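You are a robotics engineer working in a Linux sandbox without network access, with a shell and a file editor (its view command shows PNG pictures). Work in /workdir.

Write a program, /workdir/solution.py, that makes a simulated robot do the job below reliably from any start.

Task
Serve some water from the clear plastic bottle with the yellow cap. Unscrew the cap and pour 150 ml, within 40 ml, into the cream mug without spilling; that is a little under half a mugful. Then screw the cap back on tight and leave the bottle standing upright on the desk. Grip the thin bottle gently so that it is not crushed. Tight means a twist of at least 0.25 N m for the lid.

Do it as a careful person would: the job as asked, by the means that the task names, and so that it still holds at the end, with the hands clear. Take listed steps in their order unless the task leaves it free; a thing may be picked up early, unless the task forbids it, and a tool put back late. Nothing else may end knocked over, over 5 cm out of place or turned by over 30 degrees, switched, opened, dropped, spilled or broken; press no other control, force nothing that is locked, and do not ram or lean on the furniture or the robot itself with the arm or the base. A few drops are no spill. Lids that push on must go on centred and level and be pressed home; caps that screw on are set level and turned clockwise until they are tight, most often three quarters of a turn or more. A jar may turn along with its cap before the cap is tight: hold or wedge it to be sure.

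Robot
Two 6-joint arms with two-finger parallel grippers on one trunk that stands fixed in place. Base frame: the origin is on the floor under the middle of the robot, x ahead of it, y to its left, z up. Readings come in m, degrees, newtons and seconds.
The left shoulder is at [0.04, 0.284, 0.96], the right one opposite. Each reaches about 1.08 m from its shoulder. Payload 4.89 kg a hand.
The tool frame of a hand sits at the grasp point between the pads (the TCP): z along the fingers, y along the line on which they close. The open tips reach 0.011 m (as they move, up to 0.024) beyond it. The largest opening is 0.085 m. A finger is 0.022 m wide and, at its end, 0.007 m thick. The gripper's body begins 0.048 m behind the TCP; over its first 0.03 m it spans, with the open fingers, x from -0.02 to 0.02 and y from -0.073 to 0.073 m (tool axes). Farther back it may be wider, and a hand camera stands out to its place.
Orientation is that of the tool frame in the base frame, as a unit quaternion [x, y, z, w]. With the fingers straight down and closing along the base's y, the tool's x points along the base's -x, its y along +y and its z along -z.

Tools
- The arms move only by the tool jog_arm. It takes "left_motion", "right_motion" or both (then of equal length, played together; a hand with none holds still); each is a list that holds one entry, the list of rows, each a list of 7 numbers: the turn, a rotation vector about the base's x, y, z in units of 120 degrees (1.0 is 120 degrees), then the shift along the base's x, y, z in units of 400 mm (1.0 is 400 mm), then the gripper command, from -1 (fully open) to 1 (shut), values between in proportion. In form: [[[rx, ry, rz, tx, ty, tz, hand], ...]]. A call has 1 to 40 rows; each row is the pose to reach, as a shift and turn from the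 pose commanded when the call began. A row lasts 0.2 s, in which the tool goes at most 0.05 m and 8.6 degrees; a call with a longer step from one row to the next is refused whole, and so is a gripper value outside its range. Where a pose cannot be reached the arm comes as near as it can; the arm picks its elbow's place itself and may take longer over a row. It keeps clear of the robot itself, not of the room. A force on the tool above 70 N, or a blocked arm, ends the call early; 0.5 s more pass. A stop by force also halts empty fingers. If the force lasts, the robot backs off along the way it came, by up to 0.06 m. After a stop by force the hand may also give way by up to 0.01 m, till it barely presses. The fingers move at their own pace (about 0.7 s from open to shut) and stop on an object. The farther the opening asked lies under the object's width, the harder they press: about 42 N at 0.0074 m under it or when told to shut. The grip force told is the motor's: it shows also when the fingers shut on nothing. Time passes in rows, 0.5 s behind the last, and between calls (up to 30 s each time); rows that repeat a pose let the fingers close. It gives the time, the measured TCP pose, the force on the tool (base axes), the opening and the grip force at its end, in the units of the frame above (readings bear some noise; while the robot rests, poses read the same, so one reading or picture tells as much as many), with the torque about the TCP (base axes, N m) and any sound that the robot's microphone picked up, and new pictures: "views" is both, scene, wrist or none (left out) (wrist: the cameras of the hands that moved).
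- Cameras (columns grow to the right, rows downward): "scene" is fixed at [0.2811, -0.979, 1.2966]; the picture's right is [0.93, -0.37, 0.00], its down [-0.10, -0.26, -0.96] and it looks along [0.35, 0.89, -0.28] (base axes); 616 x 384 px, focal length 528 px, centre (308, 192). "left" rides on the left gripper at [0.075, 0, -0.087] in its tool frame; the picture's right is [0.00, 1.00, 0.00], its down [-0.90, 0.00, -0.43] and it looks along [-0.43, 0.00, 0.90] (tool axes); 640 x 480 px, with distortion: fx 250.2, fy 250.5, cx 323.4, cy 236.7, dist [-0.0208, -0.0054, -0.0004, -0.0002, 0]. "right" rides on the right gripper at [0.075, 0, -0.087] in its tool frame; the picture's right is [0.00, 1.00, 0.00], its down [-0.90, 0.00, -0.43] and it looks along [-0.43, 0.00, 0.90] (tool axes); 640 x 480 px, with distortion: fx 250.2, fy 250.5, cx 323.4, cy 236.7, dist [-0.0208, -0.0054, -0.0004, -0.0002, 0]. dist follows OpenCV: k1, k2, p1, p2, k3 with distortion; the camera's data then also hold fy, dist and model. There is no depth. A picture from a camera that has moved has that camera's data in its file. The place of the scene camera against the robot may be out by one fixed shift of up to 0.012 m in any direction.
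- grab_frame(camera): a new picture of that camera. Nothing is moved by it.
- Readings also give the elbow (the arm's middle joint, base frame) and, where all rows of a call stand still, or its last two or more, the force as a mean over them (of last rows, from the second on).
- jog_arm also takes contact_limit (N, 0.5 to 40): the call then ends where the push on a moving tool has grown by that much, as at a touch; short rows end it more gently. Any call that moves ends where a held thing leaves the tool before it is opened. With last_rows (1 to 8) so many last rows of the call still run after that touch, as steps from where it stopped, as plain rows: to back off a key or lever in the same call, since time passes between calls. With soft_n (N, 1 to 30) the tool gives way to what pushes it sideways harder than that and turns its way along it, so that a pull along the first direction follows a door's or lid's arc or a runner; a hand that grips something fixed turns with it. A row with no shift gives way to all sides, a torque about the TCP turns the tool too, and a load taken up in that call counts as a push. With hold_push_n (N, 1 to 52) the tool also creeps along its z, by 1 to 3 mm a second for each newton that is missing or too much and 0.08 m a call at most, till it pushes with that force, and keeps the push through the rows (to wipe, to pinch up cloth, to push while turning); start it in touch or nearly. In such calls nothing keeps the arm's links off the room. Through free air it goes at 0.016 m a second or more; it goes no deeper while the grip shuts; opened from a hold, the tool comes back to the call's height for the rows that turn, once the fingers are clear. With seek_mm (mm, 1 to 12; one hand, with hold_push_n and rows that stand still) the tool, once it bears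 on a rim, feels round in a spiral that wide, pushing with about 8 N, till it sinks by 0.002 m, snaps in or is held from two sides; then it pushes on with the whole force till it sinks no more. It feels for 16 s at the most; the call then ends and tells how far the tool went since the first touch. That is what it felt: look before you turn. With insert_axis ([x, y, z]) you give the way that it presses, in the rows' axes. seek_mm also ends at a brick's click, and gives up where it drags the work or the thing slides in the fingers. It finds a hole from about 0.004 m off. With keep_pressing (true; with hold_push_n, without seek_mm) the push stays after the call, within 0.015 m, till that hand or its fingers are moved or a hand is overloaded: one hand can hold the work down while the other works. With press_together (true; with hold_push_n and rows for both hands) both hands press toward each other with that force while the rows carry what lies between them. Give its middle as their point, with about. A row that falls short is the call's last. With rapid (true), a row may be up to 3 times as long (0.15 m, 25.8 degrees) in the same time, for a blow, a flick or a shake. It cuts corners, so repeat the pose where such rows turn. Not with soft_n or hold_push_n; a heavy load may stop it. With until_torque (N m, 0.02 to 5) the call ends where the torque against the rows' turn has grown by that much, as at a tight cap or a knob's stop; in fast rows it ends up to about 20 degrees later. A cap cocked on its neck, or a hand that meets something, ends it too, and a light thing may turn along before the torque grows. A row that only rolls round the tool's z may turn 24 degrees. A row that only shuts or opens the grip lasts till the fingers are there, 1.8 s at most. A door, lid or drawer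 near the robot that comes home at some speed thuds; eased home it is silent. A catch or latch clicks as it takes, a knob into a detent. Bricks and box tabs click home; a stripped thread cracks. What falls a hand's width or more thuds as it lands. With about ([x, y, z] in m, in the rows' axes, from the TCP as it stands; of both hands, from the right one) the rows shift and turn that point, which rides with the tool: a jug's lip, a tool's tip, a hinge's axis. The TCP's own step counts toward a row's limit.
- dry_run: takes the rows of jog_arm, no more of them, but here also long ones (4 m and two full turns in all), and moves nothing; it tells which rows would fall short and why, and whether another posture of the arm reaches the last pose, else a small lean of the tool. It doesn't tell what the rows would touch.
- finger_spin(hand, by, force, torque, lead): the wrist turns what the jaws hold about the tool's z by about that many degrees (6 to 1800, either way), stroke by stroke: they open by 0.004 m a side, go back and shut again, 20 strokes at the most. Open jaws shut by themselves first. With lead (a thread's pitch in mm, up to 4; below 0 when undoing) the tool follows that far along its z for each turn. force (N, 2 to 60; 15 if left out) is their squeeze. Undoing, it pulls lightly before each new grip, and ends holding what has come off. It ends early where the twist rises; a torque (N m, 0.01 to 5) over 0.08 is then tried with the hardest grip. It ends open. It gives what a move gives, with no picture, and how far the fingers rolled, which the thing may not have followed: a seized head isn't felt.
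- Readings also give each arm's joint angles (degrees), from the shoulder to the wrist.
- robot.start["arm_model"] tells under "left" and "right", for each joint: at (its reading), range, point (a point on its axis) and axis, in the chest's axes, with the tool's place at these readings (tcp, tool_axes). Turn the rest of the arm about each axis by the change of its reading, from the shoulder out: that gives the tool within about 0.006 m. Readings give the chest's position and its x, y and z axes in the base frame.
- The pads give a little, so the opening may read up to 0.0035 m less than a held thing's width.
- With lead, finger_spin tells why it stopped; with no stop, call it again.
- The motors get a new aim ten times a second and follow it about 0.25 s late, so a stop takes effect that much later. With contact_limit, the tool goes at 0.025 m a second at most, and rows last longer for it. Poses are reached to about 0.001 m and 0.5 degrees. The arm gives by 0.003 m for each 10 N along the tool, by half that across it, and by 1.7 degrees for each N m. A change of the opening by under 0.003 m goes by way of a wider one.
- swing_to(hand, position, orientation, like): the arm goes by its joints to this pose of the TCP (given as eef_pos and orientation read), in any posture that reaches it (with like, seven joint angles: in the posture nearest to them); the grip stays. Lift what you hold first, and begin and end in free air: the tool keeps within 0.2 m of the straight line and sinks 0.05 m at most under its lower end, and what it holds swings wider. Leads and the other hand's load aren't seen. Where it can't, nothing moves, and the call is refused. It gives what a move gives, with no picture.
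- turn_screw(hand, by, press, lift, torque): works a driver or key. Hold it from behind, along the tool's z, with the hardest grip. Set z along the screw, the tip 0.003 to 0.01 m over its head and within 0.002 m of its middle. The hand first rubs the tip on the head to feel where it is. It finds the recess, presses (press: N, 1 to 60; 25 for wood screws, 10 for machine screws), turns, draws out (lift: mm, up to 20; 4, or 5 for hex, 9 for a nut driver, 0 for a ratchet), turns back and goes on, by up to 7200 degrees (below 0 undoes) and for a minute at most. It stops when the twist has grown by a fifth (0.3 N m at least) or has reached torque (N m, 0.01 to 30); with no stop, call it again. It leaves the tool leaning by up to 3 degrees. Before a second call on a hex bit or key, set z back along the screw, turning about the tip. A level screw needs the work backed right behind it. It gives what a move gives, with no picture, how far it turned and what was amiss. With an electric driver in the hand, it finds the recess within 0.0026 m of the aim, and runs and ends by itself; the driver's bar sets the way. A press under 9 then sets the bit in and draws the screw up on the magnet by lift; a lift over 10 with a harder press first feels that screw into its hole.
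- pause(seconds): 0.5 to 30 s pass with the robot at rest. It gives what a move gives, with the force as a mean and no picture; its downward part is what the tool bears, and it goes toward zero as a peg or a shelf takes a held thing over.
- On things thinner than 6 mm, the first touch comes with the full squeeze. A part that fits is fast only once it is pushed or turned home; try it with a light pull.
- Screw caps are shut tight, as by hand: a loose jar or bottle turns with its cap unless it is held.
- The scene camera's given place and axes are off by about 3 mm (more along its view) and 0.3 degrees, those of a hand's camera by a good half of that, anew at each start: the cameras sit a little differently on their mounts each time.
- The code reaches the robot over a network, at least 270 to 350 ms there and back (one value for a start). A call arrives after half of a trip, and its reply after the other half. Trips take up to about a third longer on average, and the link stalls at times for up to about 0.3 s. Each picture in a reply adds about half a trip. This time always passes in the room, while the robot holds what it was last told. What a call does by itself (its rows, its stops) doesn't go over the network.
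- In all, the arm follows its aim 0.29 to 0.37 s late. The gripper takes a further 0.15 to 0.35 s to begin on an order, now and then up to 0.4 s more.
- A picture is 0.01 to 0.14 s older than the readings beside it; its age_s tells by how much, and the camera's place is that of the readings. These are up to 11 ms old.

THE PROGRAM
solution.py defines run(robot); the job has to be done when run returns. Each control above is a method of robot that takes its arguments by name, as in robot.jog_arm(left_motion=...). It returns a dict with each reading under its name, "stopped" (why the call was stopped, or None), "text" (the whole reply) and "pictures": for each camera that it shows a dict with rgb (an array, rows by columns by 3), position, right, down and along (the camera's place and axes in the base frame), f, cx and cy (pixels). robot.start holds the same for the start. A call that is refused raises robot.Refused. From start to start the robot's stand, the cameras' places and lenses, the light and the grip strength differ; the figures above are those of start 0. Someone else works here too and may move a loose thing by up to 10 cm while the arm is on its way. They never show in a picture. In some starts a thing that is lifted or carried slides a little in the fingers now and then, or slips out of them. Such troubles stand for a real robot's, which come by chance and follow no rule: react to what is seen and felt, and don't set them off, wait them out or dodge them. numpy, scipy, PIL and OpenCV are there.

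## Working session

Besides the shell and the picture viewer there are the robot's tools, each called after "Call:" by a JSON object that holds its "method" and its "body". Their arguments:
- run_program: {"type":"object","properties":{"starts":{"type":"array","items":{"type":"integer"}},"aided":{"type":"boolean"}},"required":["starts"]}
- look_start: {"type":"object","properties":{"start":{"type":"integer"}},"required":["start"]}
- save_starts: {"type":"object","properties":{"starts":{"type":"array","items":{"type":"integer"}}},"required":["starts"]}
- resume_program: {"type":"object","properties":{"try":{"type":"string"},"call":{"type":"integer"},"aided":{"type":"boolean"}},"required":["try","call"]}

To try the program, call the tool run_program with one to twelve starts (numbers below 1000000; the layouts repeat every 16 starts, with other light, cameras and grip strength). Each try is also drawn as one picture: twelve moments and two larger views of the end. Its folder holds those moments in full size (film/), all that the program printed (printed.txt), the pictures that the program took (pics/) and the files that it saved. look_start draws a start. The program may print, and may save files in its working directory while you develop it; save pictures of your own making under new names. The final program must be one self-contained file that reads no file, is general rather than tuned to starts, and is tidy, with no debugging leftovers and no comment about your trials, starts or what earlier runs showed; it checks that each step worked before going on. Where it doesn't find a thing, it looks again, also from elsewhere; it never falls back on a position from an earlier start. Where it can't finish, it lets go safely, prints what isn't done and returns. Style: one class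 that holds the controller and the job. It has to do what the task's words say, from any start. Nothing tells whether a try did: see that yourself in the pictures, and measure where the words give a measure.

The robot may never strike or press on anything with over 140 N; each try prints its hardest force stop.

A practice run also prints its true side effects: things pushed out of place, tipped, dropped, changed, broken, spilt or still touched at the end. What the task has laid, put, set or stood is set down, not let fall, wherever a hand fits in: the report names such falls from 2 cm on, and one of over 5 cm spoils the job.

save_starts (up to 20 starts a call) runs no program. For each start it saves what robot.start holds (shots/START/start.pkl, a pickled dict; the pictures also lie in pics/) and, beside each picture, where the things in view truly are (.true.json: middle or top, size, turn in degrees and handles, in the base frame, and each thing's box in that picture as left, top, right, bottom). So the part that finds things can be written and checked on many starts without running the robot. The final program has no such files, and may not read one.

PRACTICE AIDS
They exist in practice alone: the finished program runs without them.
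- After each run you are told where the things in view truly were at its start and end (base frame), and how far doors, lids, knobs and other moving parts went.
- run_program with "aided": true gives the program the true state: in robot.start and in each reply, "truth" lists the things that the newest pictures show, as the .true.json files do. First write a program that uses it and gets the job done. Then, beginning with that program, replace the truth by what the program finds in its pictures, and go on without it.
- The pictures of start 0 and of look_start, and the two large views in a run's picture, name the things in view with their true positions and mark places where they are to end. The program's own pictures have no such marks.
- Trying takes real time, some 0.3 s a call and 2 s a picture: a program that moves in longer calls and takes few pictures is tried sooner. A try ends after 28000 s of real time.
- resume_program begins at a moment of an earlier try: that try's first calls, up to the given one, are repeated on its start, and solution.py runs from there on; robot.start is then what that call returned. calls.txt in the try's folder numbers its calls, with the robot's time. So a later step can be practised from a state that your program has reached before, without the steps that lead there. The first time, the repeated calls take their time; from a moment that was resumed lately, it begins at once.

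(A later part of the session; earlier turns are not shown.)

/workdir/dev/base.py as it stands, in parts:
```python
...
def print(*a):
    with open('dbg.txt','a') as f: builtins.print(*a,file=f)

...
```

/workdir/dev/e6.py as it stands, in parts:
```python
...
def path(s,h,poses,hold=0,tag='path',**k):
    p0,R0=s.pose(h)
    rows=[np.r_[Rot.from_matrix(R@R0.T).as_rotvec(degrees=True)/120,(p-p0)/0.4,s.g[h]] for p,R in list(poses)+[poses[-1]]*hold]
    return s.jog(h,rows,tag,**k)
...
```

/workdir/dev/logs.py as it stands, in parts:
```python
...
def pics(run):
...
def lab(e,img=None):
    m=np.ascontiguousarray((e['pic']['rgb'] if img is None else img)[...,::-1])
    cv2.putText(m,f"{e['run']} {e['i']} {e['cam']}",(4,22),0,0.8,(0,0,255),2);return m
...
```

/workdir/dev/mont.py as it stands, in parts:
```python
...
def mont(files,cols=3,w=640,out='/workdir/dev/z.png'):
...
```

```bash
cd /workdir; grep -n "DROP" runs/026_start2*/dbg.txt; awk '/DROP/{f=1} f' runs/026_start26/dbg.txt | cut -c1-230 | head -120
```

```text
runs/026_start24/dbg.txt:54:DROP ('take_off_cap', 2, 0.02) run/run/run/unscrew/take_off_cap/shift 7
runs/026_start25/dbg.txt:59:DROP ('park_cap/pass_mug/move', 0, 0.1) run/run/run/pour/park_cap/pass_mug/move/shift 8
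runs/026_start26/dbg.txt:56:DROP ('park_cap/pass_mug/move', 1, 0.1) run/run/run/pour/park_cap/pass_mug/move/shift 7
runs/026_start27/dbg.txt:55:DROP ('park_cap/pass_mug/move', 4, 0.1) run/run/run/pour/park_cap/pass_mug/move/shift 9
DROP ('park_cap/pass_mug/move', 1, 0.1) run/run/run/pour/park_cap/pass_mug/move/shift 7
#55 t=103 pass_mug/move/shift L [656.1, 231.3, 1029.6] F[-0.1, 1.4, 0.1] T0.04 w35.1 g0.0 j5 rg16.6  heard: thud
#56 t=106 pass_mug/move/shift L [656.0, 231.3, 1029.6] F[-0.06, -0.05, -0.04] T0.02 w0.0 g28.6 j5 rg17.1  
#57 t=108 pass_mug/move/shift L [716.4, 400.7, 1029.4] F[0.5, 0.5, 0.1] T0.02 w0.0 g28.3 j-10 rg17.1  
#58 t=110 fetch_cap/set_opening/shift L [716.2, 400.8, 1029.3] F[0.11, 0.2, 0.12] T-0.01 w48.3 g0.1 j-10 rg17.0  
#59 t=112 pass_mug/move/shift L [716.2, 400.7, 1029.3] F[-0.3, -0.2, 0.2] T-0.04 w48.3 g0.0 j-10 rg17.1  
    @60 sight_fallen_cap [686.8, 122.5, 755.8] None lid:[690.0, 124.0, 756.0] yaw -171.0 tilt 0
#61 t=114 pass_mug/move/shift L [716.1, 400.7, 1029.3] F[0.1, -0.9, 0.5] T-0.01 w48.3 g0.1 j-10 rg16.5  
    @61 bare_spot [727.7, -43.4, 749.5]
#62 t=116 carry/move/shift R [716.1, 34.9, 889.8] F[-0.1, 0.0, -3.7] T-0.03 w61.8 g16.7 j0  
    @63 sight_ring [90.0, -0.1, 2.1] true mid [-4.8, 0.2, 2.2] wat:[718.0, 36.0, 885.0] yaw 2.0 tilt 0
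#64 t=120 carry/move/shift R [722.0, -4.4, 890.2] F[-0.3, -0.1, -5.1] T0.02 w61.8 g16.5 j0  
    @65 sight_ring [89.7, -0.1, 2.0] true mid [-5.2, -0.0, 2.4] wat:[724.0, -3.0, 885.0] yaw 2.0 tilt 0
#66 t=124 carry/move/shift R [726.1, -44.4, 890.2] F[0.6, -1.1, -5.4] T-0.02 w61.8 g17.0 j0  
    @67 sight_ring [90.2, 0.1, 2.0] true mid [-5.2, -0.1, 2.4] wat:[728.0, -43.0, 885.0] yaw 2.0 tilt 0
#68 t=127 stand_where/stand_bottle/load R [726.1, -44.2, 890.3] F[0.02, 0.02, -4.68] T-0.03 w61.8 g16.7 j0  
#69 t=129 stand_bottle/move/shift R [725.8, -44.7, 867.2] F[0.0, 0.2, -5.3] T0.03 w61.8 g17.2 j-0  
#70 t=131 stand_where/stand_bottle/shift R [725.8, -44.6, 862.0] F[-0.2, -0.3, -3.8] T-0.03 w61.8 g16.5 j-0 STOP row 5: touch 
#71 t=133 stand_where/stand_bottle/shift R [725.8, -44.8, 862.0] F[-0.25, -0.36, -1.76] T-0.01 w61.8 g16.3 j-0  
#72 t=134 stand_where/stand_bottle/shift R [725.8, -44.7, 862.0] F[-0.24, -0.53, -0.66] T-0.01 w61.8 g17.1 j-0  
#73 t=137 stand_bottle/set_opening/shift R [725.8, -44.7, 861.9] F[0.13, 0.02, -0.72] T0.01 w70.2 g0.1 j-0  
#74 t=139 stand_bottle/set_opening/shift R [725.8, -44.7, 861.9] F[-0.02, -0.08, 0.11] T0.05 w80.5 g0.0 j-0  
    @75 sight_ring [89.6, 2.2, -1.8] true mid [-5.9, 1.5, 1.6] wat:[728.0, -45.0, 856.0] yaw 2.0 tilt 0
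#76 t=142 stand_bottle/move/shift R [724.9, -46.1, 860.8] F[-0.5, 1.0, -0.7] T0.02 w80.5 g0.1 j0  
#77 t=144 grip_bottle/set_opening/shift R [724.9, -46.2, 860.8] F[-0.05, 0.09, 0.17] T0.02 w68.3 g0.0 j0  
#78 t=146 squeeze/set_opening/shift R [724.9, -46.3, 860.8] F[0.18, -0.24, 0.01] T0.02 w61.4 g14.3 j0  
    @79 sight_ring [91.0, 0.2, 2.7] true mid [-4.8, -0.1, 3.9] wat:[728.0, -44.0, 856.0] yaw 2.0 tilt 0
#80 t=149 pass_mug/move/shift L [655.4, 230.7, 1029.4] F[0.5, -0.3, 0.1] T0.0 w48.3 g0.1 j6 rg14.9  
#81 t=151 pass_mug/move/shift L [685.9, 122.9, 1018.7] F[-0.3, 0.6, -0.1] T-0.03 w48.3 g0.1 j14 rg14.7  
#82 t=154 fetch_cap/move/shift L [688.1, 122.9, 856.6] F[-0.5, 0.2, -0.1] T-0.01 w48.3 g0.0 j94 rg14.5  
    @83 sight_fallen_cap [689.0, 121.7, 755.8] None lid:[690.0, 124.0, 756.0] yaw -171.0 tilt 0
    @83 shows_top True lid:[690.0, 124.0, 756.0] yaw -171.0 tilt 0
#84 t=157 touch_desk/move/shift L [689.3, 123.7, 840.2] F[0.3, 0.3, -0.3] T0.02 w48.3 g0.4 j94 rg15.0  
#85 t=160 touch_desk/move/shift L [690.5, 123.0, 790.5] F[1.1, -0.7, -0.6] T-0.01 w48.3 g0.1 j94 rg14.5  
#86 t=162 fetch_cap/touch_desk/shift L [690.5, 123.1, 786.4] F[-0.2, -0.2, 1.2] T-0.01 w48.3 g0.0 j94 rg14.8 STOP row 4: touch 
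#87 t=163 park_cap/fetch_cap/shift L [690.3, 123.0, 789.5] F[0.4, 0.0, -0.3] T0.02 w48.3 g0.1 j94 rg14.8  
#88 t=166 fetch_cap/set_opening/shift L [690.4, 122.9, 789.9] F[0.42, -0.33, 0.61] T-0.07 w13.4 g37.7 j94 rg14.9  
#89 t=169 park_cap/fetch_cap/shift L [690.3, 122.4, 839.1] F[-0.5, 0.1, -2.9] T0.0 w13.4 g37.7 j94 rg14.6  
#90 t=171 fetch_cap/set_opening/shift L [690.5, 122.5, 839.4] F[0.03, -0.14, -0.48] T0.01 w48.6 g0.2 j94 rg14.6  
#91 t=174 pass_mug/move/shift L [689.7, 123.3, 1029.3] F[-0.1, 0.8, 0.9] T0.02 w48.6 g0.1 j94 rg14.6  
#92 t=176 pass_mug/roll_left/shift L [690.1, 122.9, 1029.2] F[-0.5, 0.2, -0.5] T0.03 w48.6 g0.1 j20 rg14.6  
#93 t=177 pass_mug/move/shift L [691.0, 122.5, 1029.2] F[-0.3, 0.3, 0.6] T0.0 w48.6 g0.1 j14 rg14.2  
    @94 sight_fallen_cap [676.3, 102.5, 755.9] None lid:[681.0, 103.0, 756.0] yaw -171.0 tilt 0
#95 t=181 pass_mug/move/shift L [675.8, 102.7, 1019.7] F[-0.1, 0.1, 0.0] T-0.02 w48.6 g0.1 j16 rg14.7  
#96 t=184 fetch_cap/move/shift L [676.8, 102.1, 855.5] F[-0.6, -0.5, -0.3] T0.03 w48.6 g0.1 j106 rg14.8  
    @97 sight_fallen_cap [679.5, 100.5, 755.7] None lid:[681.0, 103.0, 756.0] yaw -171.0 tilt 0
    @97 shows_top True lid:[681.0, 103.0, 756.0] yaw -171.0 tilt 0
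#98 t=187 touch_desk/move/shift L [680.5, 102.1, 843.6] F[0.8, -1.7, 5.5] T-0.04 w49.3 g0.3 j106 rg14.3  
#99 t=190 touch_desk/move/shift L [679.0, 103.1, 804.7] F[0.1, -0.5, 0.0] T0.01 w48.2 g0.0 j106 rg14.5 STOP row 10: touch 
#100 t=191 park_cap/fetch_cap/shift L [679.3, 103.1, 807.6] F[-0.7, 0.2, -0.6] T0.0 w48.2 g0.0 j106 rg14.2  
#101 t=194 fetch_cap/set_opening/shift L [680.2, 103.4, 807.5] F[-0.04, -0.15, -0.16] T0.0 w0.0 g27.2 j106 rg14.2  
#102 t=197 park_cap/fetch_cap/shift L [679.8, 103.1, 858.0] F[0.3, -0.6, 0.7] T0.0 w0.0 g26.9 j106 rg14.1  
#103 t=199 fetch_cap/set_opening/shift L [679.7, 103.1, 858.0] F[0.03, 0.21, 0.02] T-0.01 w48.5 g0.0 j106 rg14.5  
#104 t=201 pass_mug/move/shift L [680.2, 102.1, 1029.3] F[0.2, 0.2, -0.4] T0.02 w48.5 g0.0 j106 rg14.6  
#105 t=203 pass_mug/roll_left/shift L [679.9, 102.9, 1029.3] F[-0.2, -0.4, 0.0] T0.04 w48.5 g0.1 j20 rg14.7  
#106 t=205 pass_mug/move/shift L [679.6, 103.8, 1029.3] F[-0.3, 0.5, -0.7] T-0.01 w48.5 g0.0 j16 rg14.4  
    @107 sight_fallen_cap [676.3, 102.5, 755.8] None lid:[681.0, 103.0, 756.0] yaw -171.0 tilt 0
#108 t=208 pass_mug/move/shift L [677.1, 101.5, 1020.9] F[0.5, 0.0, -0.3] T-0.01 w48.5 g0.0 j16 rg14.5  
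#109 t=212 fetch_cap/move/shift L [675.6, 102.2, 854.4] F[-0.5, 0.3, 0.3] T-0.02 w48.5 g0.2 j106 rg14.0  
    @110 sight_fallen_cap [679.6, 100.7, 756.0] None lid:[681.0, 103.0, 756.0] yaw -171.0 tilt 0
    @110 shows_top True lid:[681.0, 103.0, 756.0] yaw -171.0 tilt 0
#111 t=215 touch_desk/move/shift L [680.2, 103.1, 840.7] F[0.5, 0.7, -0.3] T0.01 w48.5 g0.1 j106 rg14.4  
#112 t=218 touch_desk/move/shift L [680.2, 102.3, 790.5] F[0.1, -0.3, -0.5] T-0.04 w48.5 g0.0 j106 rg14.0  
#113 t=220 fetch_cap/touch_desk/shift L [680.1, 102.8, 786.3] F[-0.2, -0.6, 0.5] T0.0 w48.5 g0.0 j106 rg14.5 STOP row 4: touch 
#114 t=221 park_cap/fetch_cap/shift L [680.1, 102.5, 789.4] F[0.1, -0.2, 0.6] T0.01 w48.5 g0.1 j106 rg14.5  
#115 t=224 fetch_cap/set_opening/shift L [680.1, 102.5, 789.4] F[0.07, 0.03, 0.0] T-0.01 w0.0 g25.6 j106 rg14.7  
#116 t=227 park_cap/fetch_cap/shift L [679.9, 102.9, 839.3] F[0.3, 0.4, 0.0] T-0.01 w0.0 g25.8 j106 rg13.8  
#117 t=229 fetch_cap/set_opening/shift L [680.0, 102.9, 839.3] F[0.0, 0.11, 0.13] T0.03 w48.6 g0.0 j106 rg14.6  
#118 t=232 pass_mug/move/shift L [680.6, 103.4, 1029.5] F[0.6, 1.1, 1.0] T0.02 w48.6 g0.1 j106 rg14.6  
#119 t=234 pass_mug/roll_left/shift L [680.5, 103.4, 1029.5] F[0.8, 0.2, 0.8] T0.02 w48.6 g0.1 j20 rg14.2  
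#120 t=235 pass_mug/move/shift L [679.8, 102.1, 1030.3] F[-0.6, 0.7, 0.2] T0.0 w48.6 g0.0 j16 rg14.3  
    @121 sight_fallen_cap [676.6, 102.8, 755.8] None lid:[681.0, 103.0, 756.0] yaw -171.0 tilt 0
#122 t=239 pass_mug/move/shift L [676.8, 103.0, 1018.9] F[-0.7, -0.4, -0.3] T-0.01 w48.6 g0.0 j16 rg14.6  
#123 t=242 fetch_cap/move/shift L [676.8, 103.1, 855.5] F[-0.3, -0.7, -0.6] T-0.04 w48.6 g0.1 j106 rg14.7  
    @124 sight_fallen_cap [679.6, 100.6, 756.0] None lid:[681.0, 103.0, 756.0] yaw -171.0 tilt 0
    @124 shows_top True lid:[681.0, 103.0, 756.0] yaw -171.0 tilt 0
#125 t=245 touch_desk/move/shift L [680.2, 102.8, 841.1] F[-0.2, 0.6, 0.7] T0.0 w48.6 g0.2 j106 rg14.1  
#126 t=248 touch_desk/move/shift L [679.3, 102.1, 789.6] F[-0.3, -0.4, -0.4] T0.02 w48.6 g0.0 j106 rg13.7  
#127 t=250 fetch_cap/touch_desk/shift L [679.4, 102.2, 785.9] F[-0.6, 0.5, 0.0] T0.0 w48.6 g0.1 j106 rg14.9 STOP row 4: touch 
#128 t=251 park_cap/fetch_cap/shift L [679.4, 102.4, 788.9] F[0.3, 0.0, 0.1] T0.01 w48.6 g0.1 j106 rg14.7  
#129 t=254 fetch_cap/set_opening/shift L [679.4, 102.3, 789.0] F[-0.07, 0.06, -0.01] T-0.01 w0.0 g29.1 j106 rg14.6  
#130 t=257 park_cap/fetch_cap/shift L [679.3, 102.2, 839.5] F[-0.8, 0.1, 0.3] T0.0 w0.0 g29.0 j106 rg14.4  
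#131 t=259 fetch_cap/set_opening/shift L [679.4, 102.2, 839.4] F[-0.29, 0.14, -0.07] T0.01 w47.3 g0.1 j106 rg14.8  
#132 t=262 pass_mug/move/shift L [679.2, 102.5, 1029.3] F[0.0, 0.3, 0.2] T0.0 w47.3 g0.0 j106 rg14.1  
#133 t=264 pass_mug/roll_left/shift L [679.5, 102.8, 1029.2] F[-0.6, -0.1, 0.3] T0.04 w47.3 g0.0 j20 rg14.9  
#134 t=265 pass_mug/move/shift L [680.1, 101.6, 1029.6] F[0.2, 0.2, -0.1] T0.01 w47.3 g0.2 j16 rg14.3  
    @135 sight_fallen_cap [676.5, 102.7, 755.8] None lid:[681.0, 103.0, 756.0] yaw -171.0 tilt 0
#136 t=269 pass_mug/move/shift L [676.5, 102.8, 1019.7] F[0.8, 0.3, 0.2] T0.0 w47.3 g0.1 j16 rg14.6  
#137 t=272 fetch_cap/move/shift L [676.4, 102.9, 855.8] F[0.1, 0.2, -0.5] T0.01 w47.3 g0.0 j106 rg14.5  
    @138 sight_fallen_cap [679.8, 100.4, 756.0] None lid:[681.0, 103.0, 756.0] yaw -171.0 tilt 0
    @138 shows_top True lid:[681.0, 103.0, 756.0] yaw -171.0 tilt 0
#139 t=275 touch_desk/move/shift L [680.4, 102.3, 841.0] F[0.4, 0.0, 0.9] T-0.01 w47.3 g0.0 j106 rg14.3  
#140 t=278 touch_desk/move/shift L [680.7, 102.3, 789.1] F[0.2, 1.0, -0.8] T0.02 w47.3 g0.0 j106 rg14.0  
#141 t=280 fetch_cap/touch_desk/shift L [680.4, 102.5, 786.2] F[-0.5, 0.4, 1.0] T0.03 w47.3 g0.0 j106 rg14.3 STOP row 5: touch 
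#142 t=282 park_cap/fetch_cap/shift L [680.7, 102.3, 789.5] F[-0.5, 0.2, -0.8] T-0.03 w47.3 g0.1 j106 rg14.6  
#143 t=284 fetch_cap/set_opening/shift L [680.7, 102.3, 789.5] F[0.18, -0.01, 0.06] T0.0 w0.1 g28.2 j106 rg14.7  
#144 t=287 park_cap/fetch_cap/shift L [680.6, 102.4, 839.1] F[0.1, -0.4, -0.1] T0.02 w0.1 g27.9 j106 rg14.3  
#145 t=289 fetch_cap/set_opening/shift L [680.6, 102.4, 839.1] F[-0.06, -0.02, 0.08] T-0.02 w47.8 g0.0 j106 rg15.0  
#146 t=292 pass_mug/move/shift L [680.3, 102.6, 1029.2] F[-0.4, 0.1, 0.4] T0.0 w47.8 g0.1 j106 rg14.4  
#147 t=294 pass_mug/roll_left/shift L [680.4, 102.3, 1029.8] F[-0.5, 1.0, -0.3] T-0.03 w47.8 g0.1 j20 rg14.6  
#148 t=295 pass_mug/move/shift L [680.3, 102.5, 1029.7] F[-0.1, -0.6, -0.4] T0.04 w47.8 g0.0 j16 rg14.7  
    @149 sight_fallen_cap [676.5, 102.6, 755.8] None lid:[681.0, 103.0, 756.0] yaw -171.0 tilt 0
#150 t=299 pass_mug/move/shift L [676.8, 102.7, 1019.2] F[0.6, -0.3, 0.4] T0.0 w47.8 g0.1 j16 rg13.8  
#151 t=302 fetch_cap/move/shift L [677.2, 102.8, 856.1] F[-0.3, 0.2, -0.6] T-0.01 w47.8 g0.1 j106 rg14.8  
    @152 sight_fallen_cap [679.5, 100.5, 755.9] None lid:[681.0, 103.0, 756.0] yaw -171.0 tilt 0
    @152 shows_top True lid:[681.0, 103.0, 756.0] yaw -171.0 tilt 0
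#153 t=305 touch_desk/move/shift L [679.6, 102.3, 840.3] F[0.2, 0.8, 1.7] T0.02 w47.8 g0.1 j106 rg14.8  
#154 t=308 touch_desk/move/shift L [680.0, 102.4, 790.6] F[0.0, -0.4, -0.5] T-0.02 w47.8 g0.1 j106 rg13.6  
#155 t=310 fetch_cap/touch_desk/shift L [680.0, 102.8, 786.0] F[0.9, 0.5, 0.6] T0.02 w47.8 g0.0 j106 rg14.8 STOP row 4: touch 
#156 t=311 park_cap/fetch_cap/shift L [679.9, 102.3, 789.3] F[0.2, -0.9, -0.4] T-0.01 w47.8 g0.0 j106 rg14.6  
#157 t=314 fetch_cap/set_opening/shift L [679.9, 102.3, 789.3] F[0.0, -0.1, -0.19] T-0.04 w0.4 g30.7 j106 rg14.3  
#158 t=317 park_cap/fetch_cap/shift L [679.9, 102.4, 838.8] F[0.7, -0.1, 0.1] T-0.01 w0.4 g30.5 j106 rg14.8  
#159 t=319 fetch_cap/set_opening/shift L [680.0, 102.4, 838.8] F[-0.04, 0.03, -0.21] T-0.01 w48.5 g0.1 j106 rg14.5  
#160 t=321 pass_mug/move/shift L [679.7, 102.7, 1029.5] F[-0.6, 0.8, 0.0] T0.01 w48.5 g0.1 j106 rg14.2  
#161 t=324 pass_mug/roll_left/shift L [679.9, 102.6, 1029.9] F[0.0, 0.6, 0.2] T0.0 w48.5 g0.0 j20 rg14.6  
#162 t=325 pass_mug/move/shift L [679.9, 102.7, 1029.0] F[0.1, -0.2, -0.1] T0.0 w48.5 g0.0 j16 rg14.4  
    @163 sight_fallen_cap [676.4, 102.6, 755.8] None lid:[681.0, 103.0, 756.0] yaw -171.0 tilt 0
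#164 t=328 pass_mug/move/shift L [676.2, 102.5, 1019.5] F[-0.6, -0.6, 0.1] T0.0 w48.5 g0.0 j16 rg14.5  
#165 t=332 fetch_cap/move/shift L [677.2, 101.7, 855.6] F[0.5, 0.1, -0.1] T-0.01 w48.5 g0.1 j106 rg14.2  
    @166 sight_fallen_cap [679.6, 100.5, 756.0] None lid:[681.0, 103.0, 756.0] yaw -171.0 tilt 0
```

View /workdir/runs/026_start26/film.png

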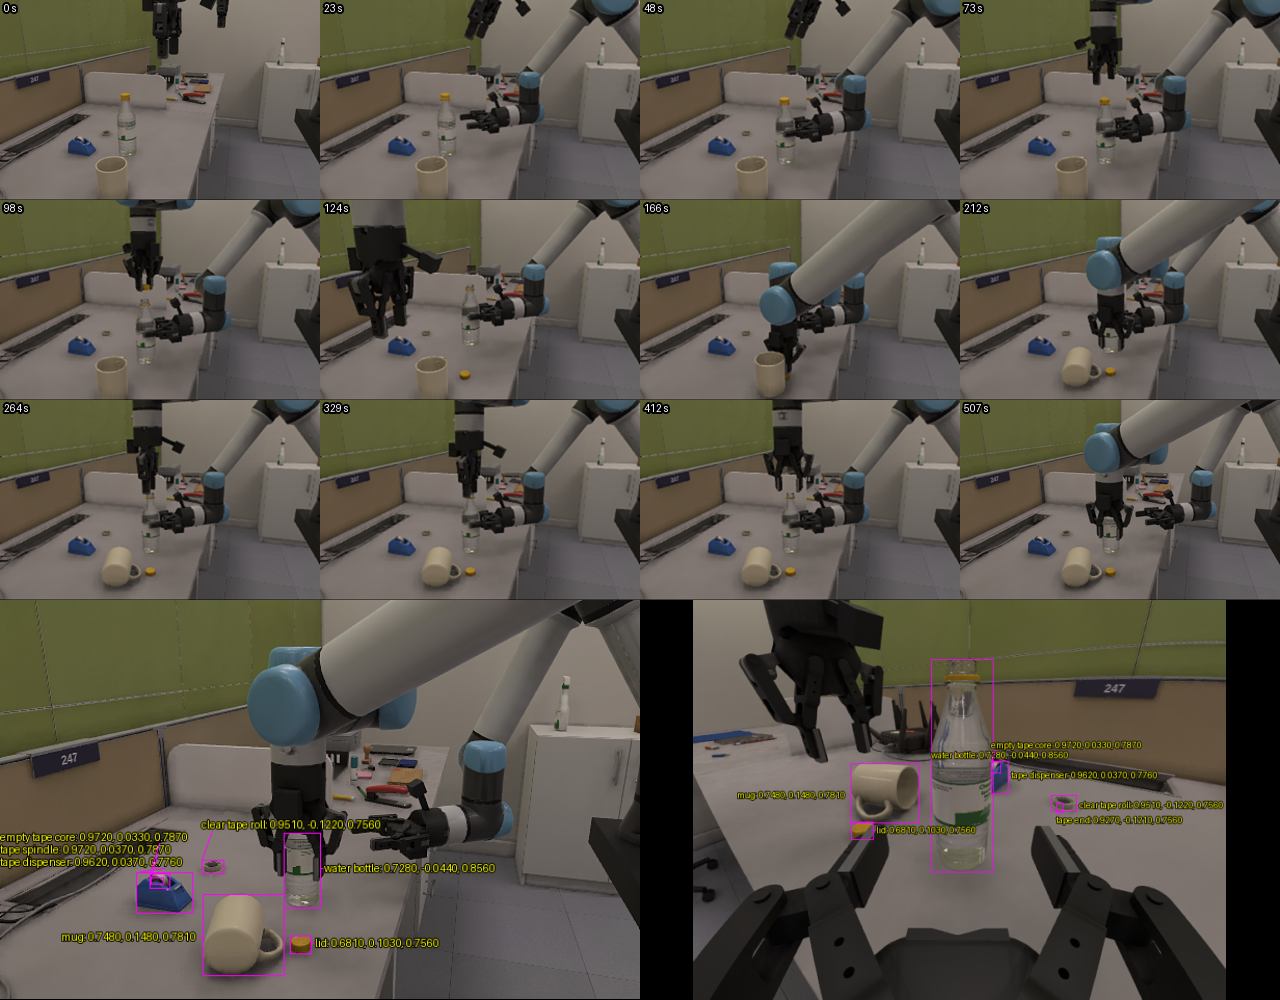

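```bash
cd /workdir; ls runs/026_start26/pics | head -80; cat dev/mont.py; cat dev/logs.py; grep -n "sight_mug" runs/026_start26/dbg.txt
```

```text
000_left.json
000_left.png
000_right.json
000_right.png
000_scene.json
000_scene.png
002_left.json
002_left.png
003_scene.json
003_scene.png
005_left.json
005_left.png
007_right.json
007_right.png
009_left.json
009_left.png
010_right.json
010_right.png
013_left.json
013_left.png
014_right.json
014_right.png
016_left.json
016_left.png
017_right.json
017_right.png
020_right.json
020_right.png
024_right.json
024_right.png
026_right.json
026_right.png
029_right.json
029_right.png
032_right.json
032_right.png
042_right.json
042_right.png
047_right.json
047_right.png
051_left.json
051_left.png
054_left.json
054_left.png
055_right.json
055_right.png
061_left.json
061_left.png
077_left.json
077_left.png
081_right.json
081_right.png
083_right.json
083_right.png
086_right.json
086_right.png
096_right.json
096_right.png
100_right.json
100_right.png
105_left.json
105_left.png
119_left.json
119_left.png
122_left.json
122_left.png
134_left.json
134_left.png
138_left.json
138_left.png
150_left.json
150_left.png
154_left.json
154_left.png
167_left.json
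167_left.png
170_left.json
170_left.png
183_left.json
183_left.png
import sys,glob,cv2,numpy as np,os
def mont(files,cols=3,w=640,out='/workdir/dev/z.png'):
    ims=[]
    for f in files:
        m=cv2.imread(f) if isinstance(f,str) else f
        m=cv2.resize(m,(w,int(w*m.shape[0]/m.shape[1])),interpolation=cv2.INTER_AREA if w<m.shape[1] else cv2.INTER_CUBIC)
        if isinstance(f,str): cv2.putText(m,os.path.basename(f)[:-4],(4,18),0,0.6,(0,0,255),2)
        ims.append(m)
    H=max(m.shape[0] for m in ims)
    ims=[np.pad(m,((0,H-m.shape[0]),(0,0),(0,0))) for m in ims]
    while len(ims)%cols: ims.append(ims[0]*0)
    cv2.imwrite(out,np.vstack([np.hstack(ims[i:i+cols]) for i in range(0,len(ims),cols)]))
if __name__=='__main__':
    run=glob.glob(f'/workdir/runs/{sys.argv[1]}*')[0]
    fs=[f for f in sorted(glob.glob(run+'/pics/*.png')) if not os.path.basename(f).startswith('000')]
    if len(sys.argv)>2: fs=eval('fs['+sys.argv[2]+']') if ':' in sys.argv[2] else [f for f in fs if any(k in os.path.basename(f) for k in sys.argv[2].split(','))]
    cols=int(sys.argv[3]) if len(sys.argv)>3 else 3
    w=int(sys.argv[4]) if len(sys.argv)>4 else 560
    mont(fs,cols,w)
import pickle,glob,numpy as np,cv2,sys
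sys.path.insert(0,'/workdir/dev')
from mont import mont
def pics(run):
    out=[]
    f=glob.glob(f'/workdir/runs/{run}*/log.pkl')
    for ff in sorted(f):
        log=pickle.load(open(ff,'rb'));st={}
        for i,(tag,rep) in enumerate(log):
            st.update(rep)
            for c,p in rep.get('pictures',{}).items():
                if isinstance(p['rgb'],bytes): p['rgb']=cv2.imdecode(np.frombuffer(p['rgb'],np.uint8),1)
                out.append(dict(run=ff.split('/')[-2],i=i,cam=c,pic=p,st=dict(st),truth=rep.get('truth'),tag=tag))
    return out
def lab(e,img=None):
    m=np.ascontiguousarray((e['pic']['rgb'] if img is None else img)[...,::-1])
    cv2.putText(m,f"{e['run']} {e['i']} {e['cam']}",(4,22),0,0.8,(0,0,255),2);return m
if __name__=='__main__':
    for r in ['002','003','005','007','008','009','010','011','012']:
        P=pics(r);print(r,[(e['i'],e['cam'][0]) for e in P])
4:    @3 sight_mug [735.3, 230.3, 751.2] mug:[740.0, 212.0, 797.0] yaw -90.0 tilt 0
7:    @6 sight_mug [734.8, 229.9, 752.1] mug:[740.0, 212.0, 797.0] yaw -90.0 tilt 0
10:    @9 sight_mug [735.9, 230.6, 749.8] mug:[740.0, 212.0, 797.0] yaw -90.0 tilt 0
13:    @12 sight_mug [735.8, 230.7, 749.6] mug:[740.0, 212.0, 797.0] yaw -90.0 tilt 0
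16:    @15 sight_mug [735.8, 230.9, 749.5] mug:[740.0, 212.0, 797.0] yaw -90.0 tilt 0
```

```bash
cd /workdir; grep -h "touch_desk/shift\|fetch_cap/set_opening" runs/026_start2[457]/dbg.txt | cut -c1-170 | head -40; python3 - <<'E'
import sys;sys.path.insert(0,'dev')
from logs import *
P=[e for e in pics('026_start26') if e['cam']=='left' and e['i']>55][:6]
for e in P: print(e['i'],[(t['name'],t['centre'],t['yaw'],t['tilt']) for t in e['truth'] if t['name'] in('mug','lid')])
mont([lab(e) for e in P[:4]],2,640)
E
```

```text
#55 t=110 fetch_cap/set_opening/shift L [701.8, 8.7, 1013.7] F[0.18, -0.03, 0.02] T0.0 w48.2 g0.1 j168 rg15.1  
#61 t=109 fetch_cap/set_opening/shift L [721.2, 447.6, 1031.3] F[0.06, -0.03, 0.07] T0.01 w48.0 g0.1 j-14 rg14.8  
#69 t=124 fetch_cap/touch_desk/shift L [648.5, 353.9, 771.3] F[-0.1, -0.2, 0.9] T-0.02 w48.0 g0.4 j-27 rg15.0 STOP row 13: touch 
#71 t=127 fetch_cap/set_opening/shift L [648.3, 353.7, 774.5] F[0.07, 0.25, -0.02] T0.0 w31.7 g39.4 j-27 rg14.8  
#79 t=146 lay_cap/touch_desk/shift L [712.0, 538.9, 774.3] F[0.2, -0.2, 0.6] T-0.02 w31.7 g39.1 j68 rg14.7 STOP row 12: touch 
#82 t=152 fetch_cap/set_opening/shift L [712.8, 539.4, 875.2] F[-0.1, 0.0, 0.16] T-0.02 w48.5 g0.0 j68 rg14.7  
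#91 t=173 fetch_cap/touch_desk/shift L [712.5, 538.4, 773.9] F[0.5, 1.3, 0.4] T-0.02 w48.5 g0.2 j77 rg14.2 STOP row 13: touch 
#93 t=176 fetch_cap/set_opening/shift L [712.4, 538.3, 776.8] F[0.13, 0.27, 0.14] T0.0 w31.6 g39.8 j77 rg14.5  
#97 t=189 lay_cap/touch_desk/shift L [712.6, 551.0, 771.7] F[-0.5, -1.2, 1.1] T0.05 w31.6 g39.8 j34 rg14.5 STOP row 13: touch 
#100 t=195 fetch_cap/set_opening/shift L [712.1, 550.2, 870.8] F[0.16, 0.1, -0.05] T-0.01 w47.9 g0.1 j34 rg15.1  
#109 t=216 fetch_cap/touch_desk/shift L [712.9, 533.4, 771.4] F[-0.7, -0.1, 1.6] T-0.02 w47.9 g0.0 j69 rg14.9 STOP row 12: touch 
#111 t=219 fetch_cap/set_opening/shift L [712.8, 533.3, 774.2] F[0.11, 0.11, 0.14] T0.0 w31.1 g39.8 j69 rg15.0  
#115 t=231 lay_cap/touch_desk/shift L [712.5, 551.7, 771.9] F[0.9, -0.5, 0.2] T0.01 w31.1 g39.5 j34 rg14.9 STOP row 12: touch 
#118 t=237 fetch_cap/set_opening/shift L [710.9, 551.1, 871.2] F[0.08, -0.02, -0.07] T0.0 w48.0 g0.0 j34 rg14.7  
#127 t=258 fetch_cap/touch_desk/shift L [713.2, 550.7, 771.4] F[1.2, 0.2, 0.3] T0.02 w48.0 g0.1 j67 rg14.8 STOP row 13: touch 
#129 t=261 fetch_cap/set_opening/shift L [713.0, 550.8, 774.9] F[0.09, -0.08, 0.22] T0.01 w31.6 g40.0 j67 rg14.8  
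#57 t=111 fetch_cap/set_opening/shift L [720.3, 349.6, 1029.5] F[0.16, -0.17, -0.12] T0.0 w48.1 g0.0 j-6 rg17.0  
#83 t=157 fetch_cap/touch_desk/shift L [668.5, 153.2, 771.4] F[-0.2, 0.7, 1.7] T-0.02 w48.1 g0.1 j32 rg15.1 STOP row 11: touch 
#85 t=161 fetch_cap/set_opening/shift L [668.4, 153.3, 774.3] F[0.07, -0.05, -0.35] T-0.05 w31.4 g42.7 j32 rg15.1  
59 [('mug', [0.74, 0.212, 0.797], -90.0, 0), ('lid', [0.69, 0.124, 0.756], -171.0, 0)]
82 [('mug', [0.71, 0.169, 0.797], -91.0, 0), ('lid', [0.69, 0.124, 0.756], -171.0, 0)]
93 [('mug', [0.701, 0.159, 0.797], -92.0, 0), ('lid', [0.681, 0.103, 0.756], -171.0, 0)]
96 [('mug', [0.701, 0.159, 0.797], -92.0, 0), ('lid', [0.681, 0.103, 0.756], -171.0, 0)]
106 [('mug', [0.748, 0.148, 0.781], -162.0, 89), ('lid', [0.681, 0.103, 0.756], -171.0, 0)]
109 [('mug', [0.748, 0.148, 0.781], -162.0, 89), ('lid', [0.681, 0.103, 0.756], -171.0, 0)]
```

View /workdir/dev/z.png

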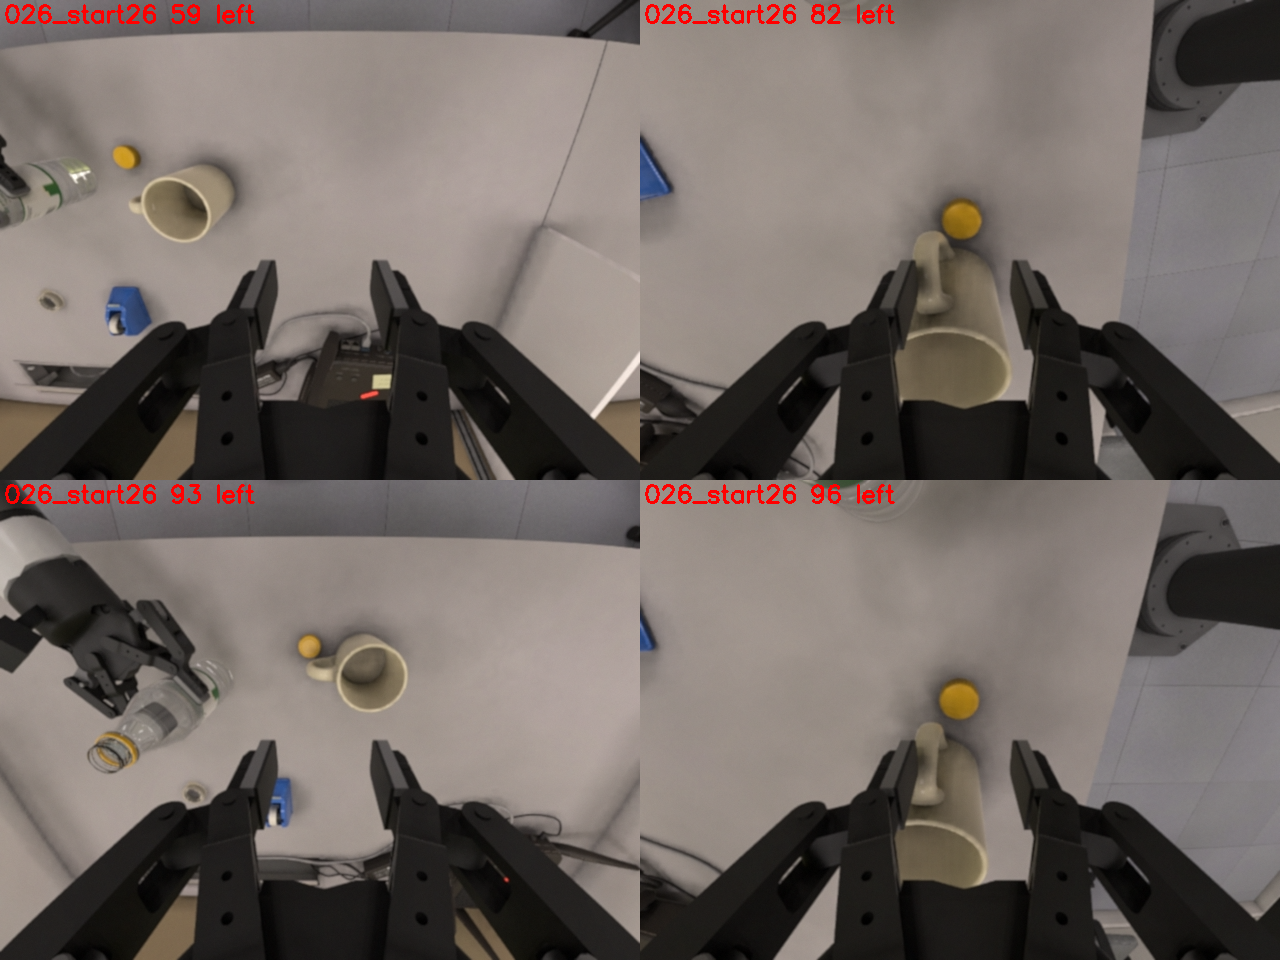

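```bash
cd /workdir; python3 - <<'E'
import sys;sys.path.insert(0,'dev')
from logs import *
P=[e for e in pics('026_start26') if 50<e['i']<100]
for e in P: print(e['i'],e['cam'],np.round(e['st']['left_eef_pos'],3),np.round(e['st']['right_eef_pos'],3),[(t['centre'],t['yaw']) for t in e['truth'] if t['name'] in('mug',)])
E
for s in 24 25 27; do echo == $s; awk '/DROP/{f=1} f' runs/026_start$s/dbg.txt | grep -v "^#.*\(tilt_to\|carry\|stand_bottle\|set_opening\)" | grep "@\|DROP\|STOP" | grep -v "sight_ring\|sight_mug" | cut -c1-150 | head -34; done
```

```text
59 left [0.716 0.401 1.029] [0.717 0.032 0.862] [([0.74, 0.212, 0.797], -90.0)]
62 right [0.716 0.401 1.029] [0.716 0.035 0.89 ] [([0.74, 0.212, 0.797], -90.0)]
64 right [0.716 0.401 1.029] [ 0.722 -0.004  0.89 ] [([0.74, 0.212, 0.797], -90.0)]
66 right [0.716 0.401 1.029] [ 0.726 -0.044  0.89 ] [([0.74, 0.212, 0.797], -90.0)]
74 right [0.716 0.401 1.029] [ 0.726 -0.045  0.862] [([0.74, 0.212, 0.797], -90.0)]
78 right [0.716 0.401 1.029] [ 0.725 -0.046  0.861] [([0.74, 0.212, 0.797], -90.0)]
82 left [0.688 0.123 0.857] [ 0.725 -0.046  0.861] [([0.71, 0.169, 0.797], -91.0)]
93 left [0.691 0.122 1.029] [ 0.725 -0.046  0.861] [([0.701, 0.159, 0.797], -92.0)]
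96 left [0.677 0.102 0.856] [ 0.725 -0.046  0.861] [([0.701, 0.159, 0.797], -92.0)]
== 24
DROP ('take_off_cap', 2, 0.02) run/run/run/unscrew/take_off_cap/shift 7
    @58 sight_fallen_cap None None lid:[701.0, 11.0, 963.0] yaw -30.0 tilt 24
    @58 shows_top True lid:[701.0, 11.0, 963.0] yaw -30.0 tilt 24
    @87 served 115@80.6 full 4.85
    @91 served 152@81.9 full 4.85
    @94 served 157@55.0 full 4.85
    @118 sight_held_cap [-0.3, -1.9, 14.5] bias [-0.4, -0.2, -1.6] true [-0.8, 0.2, 15.0] lid:[704.0, 9.0, 1004.0] yaw 116.0 tilt 24
    @120 sight_held_cap [-1.4, -1.2, 15.8] bias [-0.4, -0.2, -1.6] true [-0.6, 0.2, 15.5] lid:[706.0, 8.0, 993.0] yaw 116.0 tilt 24
#122 t=293 screw_on/seat_cap/shift L [707.2, 8.4, 990.4] F[-0.6, 0.5, 0.8] T0.0 w33.8 g39.5 j168 rg15.3 STOP row 8: touch 
    @131 sight_held_cap [-0.1, -1.5, 14.1] bias [-0.4, -0.2, -1.6] true [-1.0, -0.2, 16.1] lid:[704.0, 8.0, 1004.0] yaw 116.0 tilt 24
    @133 sight_held_cap [-1.0, -1.4, 15.0] bias [-0.4, -0.2, -1.6] true [-1.3, -0.1, 15.7] lid:[705.0, 9.0, 991.0] yaw 116.0 tilt 24
#135 t=366 screw_on/seat_cap/shift L [705.8, 8.3, 991.3] F[-0.4, 1.0, 0.1] T0.0 w33.8 g39.8 j168 rg13.4 STOP row 8: touch 
    @144 sight_held_cap [-0.3, -1.2, 14.3] bias [-0.4, -0.2, -1.6] true [-0.8, 0.8, 15.8] lid:[705.0, 8.0, 1002.0] yaw 116.0 tilt 24
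    @146 sight_held_cap [-1.4, -1.1, 15.7] bias [-0.4, -0.2, -1.6] true [-1.2, 0.8, 15.1] lid:[704.0, 9.0, 993.0] yaw 116.0 tilt 24
#148 t=438 screw_on/seat_cap/shift L [705.8, 7.4, 991.1] F[-0.7, 0.4, 0.7] T0.0 w33.8 g40.0 j168 rg10.6 STOP row 7: touch 
#149 t=442 screw_on/seat_cap/shift L [705.7, 5.9, 979.4] F[-0.69, -0.56, 5.42] T0.01 w33.8 g39.6 j168 rg10.8 STOP row 4: it sank and bears again, or i
#157 t=473 catch_thread/cap_lifts/shift L [703.9, 8.5, 972.3] F[-1.8, 1.4, -0.1] T-0.01 w31.6 g39.8 j48 rg10.6 STOP row 6: touch 
#158 t=478 screw_on/tighten/shift L [705.0, 8.1, 970.9] F[0.0, 0.2, 0.6] T-0.18 w31.6 g39.9 j-84 rg10.7 STOP row 20: the torque grew by the amount ask
    @167 cap_gap 3.4 lid:[705.0, 7.0, 960.0] yaw -134.0 tilt 1 wat:[704.0, 7.0, 857.0] yaw -10.0 tilt 1
== 25
DROP ('park_cap/pass_mug/move', 0, 0.1) run/run/run/pour/park_cap/pass_mug/move/shift 8
    @63 sight_fallen_cap [649.0, 351.8, 758.1] None lid:[648.0, 353.0, 756.0] yaw 171.0 tilt 180
    @66 sight_fallen_cap [648.8, 352.5, 758.1] None lid:[648.0, 353.0, 756.0] yaw 171.0 tilt 180
    @66 shows_top False lid:[648.0, 353.0, 756.0] yaw 171.0 tilt 180
#69 t=124 fetch_cap/touch_desk/shift L [648.5, 353.9, 771.3] F[-0.1, -0.2, 0.9] T-0.02 w48.0 g0.4 j-27 rg15.0 STOP row 13: touch 
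    @75 bare_spot [712.3, 539.6, 751.7]
#79 t=146 lay_cap/touch_desk/shift L [712.0, 538.9, 774.3] F[0.2, -0.2, 0.6] T-0.02 w31.7 g39.1 j68 rg14.7 STOP row 12: touch 
    @85 sight_fallen_cap [713.8, 538.4, 758.0] None lid:[712.0, 539.0, 756.0] yaw -80.0 tilt 180
    @88 sight_fallen_cap [713.3, 539.7, 758.1] None lid:[712.0, 539.0, 756.0] yaw -80.0 tilt 180
    @88 shows_top False lid:[712.0, 539.0, 756.0] yaw -80.0 tilt 180
#91 t=173 fetch_cap/touch_desk/shift L [712.5, 538.4, 773.9] F[0.5, 1.3, 0.4] T-0.02 w48.5 g0.2 j77 rg14.2 STOP row 13: touch 
#97 t=189 lay_cap/touch_desk/shift L [712.6, 551.0, 771.7] F[-0.5, -1.2, 1.1] T0.05 w31.6 g39.8 j34 rg14.5 STOP row 13: touch 
    @103 sight_fallen_cap [712.4, 530.3, 767.0] 90 lid:[712.0, 531.0, 766.0] yaw 0.0 tilt 90
    @106 sight_fallen_cap [713.5, 531.6, 767.0] 90 lid:[712.0, 531.0, 766.0] yaw 0.0 tilt 90
#109 t=216 fetch_cap/touch_desk/shift L [712.9, 533.4, 771.4] F[-0.7, -0.1, 1.6] T-0.02 w47.9 g0.0 j69 rg14.9 STOP row 12: touch 
#115 t=231 lay_cap/touch_desk/shift L [712.5, 551.7, 771.9] F[0.9, -0.5, 0.2] T0.01 w31.1 g39.5 j34 rg14.9 STOP row 12: touch 
    @121 sight_fallen_cap [713.5, 548.7, 758.0] None lid:[713.0, 549.0, 756.0] yaw 75.0 tilt 0
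    @124 sight_fallen_cap [714.5, 548.7, 757.8] None lid:[713.0, 549.0, 756.0] yaw 75.0 tilt 0
    @124 shows_top True lid:[713.0, 549.0, 756.0] yaw 75.0 tilt 0
#127 t=258 fetch_cap/touch_desk/shift L [713.2, 550.7, 771.4] F[1.2, 0.2, 0.3] T0.02 w48.0 g0.1 j67 rg14.8 STOP row 13: touch 
    @154 served 114@80.8 full 4.82
    @158 served 131@82.2 full 4.82
    @162 served 159@82.9 full 4.82
    @165 served 164@55.0 full 4.82
    @190 sight_held_cap [2.6, -1.4, 18.6] bias [0.9, -1.0, 1.3] true [1.8, -0.5, 18.5] lid:[742.0, 80.0, 1005.0] yaw 137.0 tilt 0
    @192 sight_held_cap [2.4, -1.2, 18.6] bias [0.9, -1.0, 1.3] true [1.6, -0.2, 18.3] lid:[741.0, 80.0, 995.0] yaw 137.0 tilt 0
#194 t=424 screw_on/seat_cap/shift L [739.0, 83.3, 987.7] F[0.1, -0.2, 0.9] T0.01 w31.6 g40.2 j168 rg17.2 STOP row 10: touch 
#195 t=430 screw_on/seat_cap/shift L [736.8, 82.6, 981.6] F[-0.26, -0.24, 7.03] T0.05 w31.6 g39.8 j168 rg17.5 STOP row 4: it sank and bears again, or 
#197 t=436 catch_thread/cap_lifts/shift L [737.8, 82.3, 980.1] F[2.2, -0.8, -0.5] T0.01 w31.6 g39.5 j48 rg18.3 STOP row 5: touch 
#198 t=440 screw_on/tighten/shift L [735.4, 80.2, 978.7] F[1.0, 0.1, 1.3] T-0.19 w31.6 g39.6 j-83 rg17.2 STOP row 20: the torque grew by the amount as
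    @207 cap_gap 3.2 lid:[736.0, 82.0, 960.0] yaw -128.0 tilt 0 wat:[737.0, 82.0, 857.0] yaw -10.0 tilt 0
== 27
DROP ('park_cap/pass_mug/move', 4, 0.1) run/run/run/pour/park_cap/pass_mug/move/shift 9
    @59 sight_fallen_cap [667.8, 150.5, 755.3] None lid:[668.0, 153.0, 756.0] yaw -173.0 tilt 0
    @60 bare_spot [703.4, -20.1, 749.1]
    @80 sight_fallen_cap [668.8, 150.4, 755.2] None lid:[668.0, 153.0, 756.0] yaw -173.0 tilt 0
    @80 shows_top True lid:[668.0, 153.0, 756.0] yaw -173.0 tilt 0
#83 t=157 fetch_cap/touch_desk/shift L [668.5, 153.2, 771.4] F[-0.2, 0.7, 1.7] T-0.02 w48.1 g0.1 j32 rg15.1 STOP row 11: touch 
    @111 served 111@80.5 full 4.86
    @115 served 143@82.0 full 4.86
    @118 served 154@55.0 full 4.86
    @142 sight_held_cap [1.8, -2.6, 18.1] bias [0.8, -2.6, -0.3] true [-0.4, -0.0, 18.1] lid:[702.0, -22.0, 1003.0] yaw -50.0 tilt 0
    @144 sight_held_cap [1.7, -2.5, 18.7] bias [0.8, -2.6, -0.3] true [-0.1, 0.5, 18.1] lid:[701.0, -20.0, 993.0] yaw -50.0 tilt 0
#146 t=322 screw_on/seat_cap/shift L [701.6, -20.6, 980.8] F[-0.2, 0.0, 0.7] T-0.05 w31.4 g42.7 j168 rg16.0 STOP row 14: touch 
#148 t=328 catch_thread/cap_lifts/shift L [702.4, -20.9, 979.5] F[0.0, -1.3, -0.7] T0.02 w31.4 g43.0 j48 rg15.9 STOP row 5: touch 
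#149 t=332 screw_on/tighten/shift L [701.4, -21.0, 977.6] F[0.6, -0.7, 0.8] T-0.24 w31.4 g42.8 j-86 rg16.2 STOP row 20: the torque grew by the amount 
    @158 cap_gap 3.4 lid:[701.0, -21.0, 960.0] yaw 45.0 tilt 0 wat:[702.0, -21.0, 857.0] yaw 0.0 tilt 0
```

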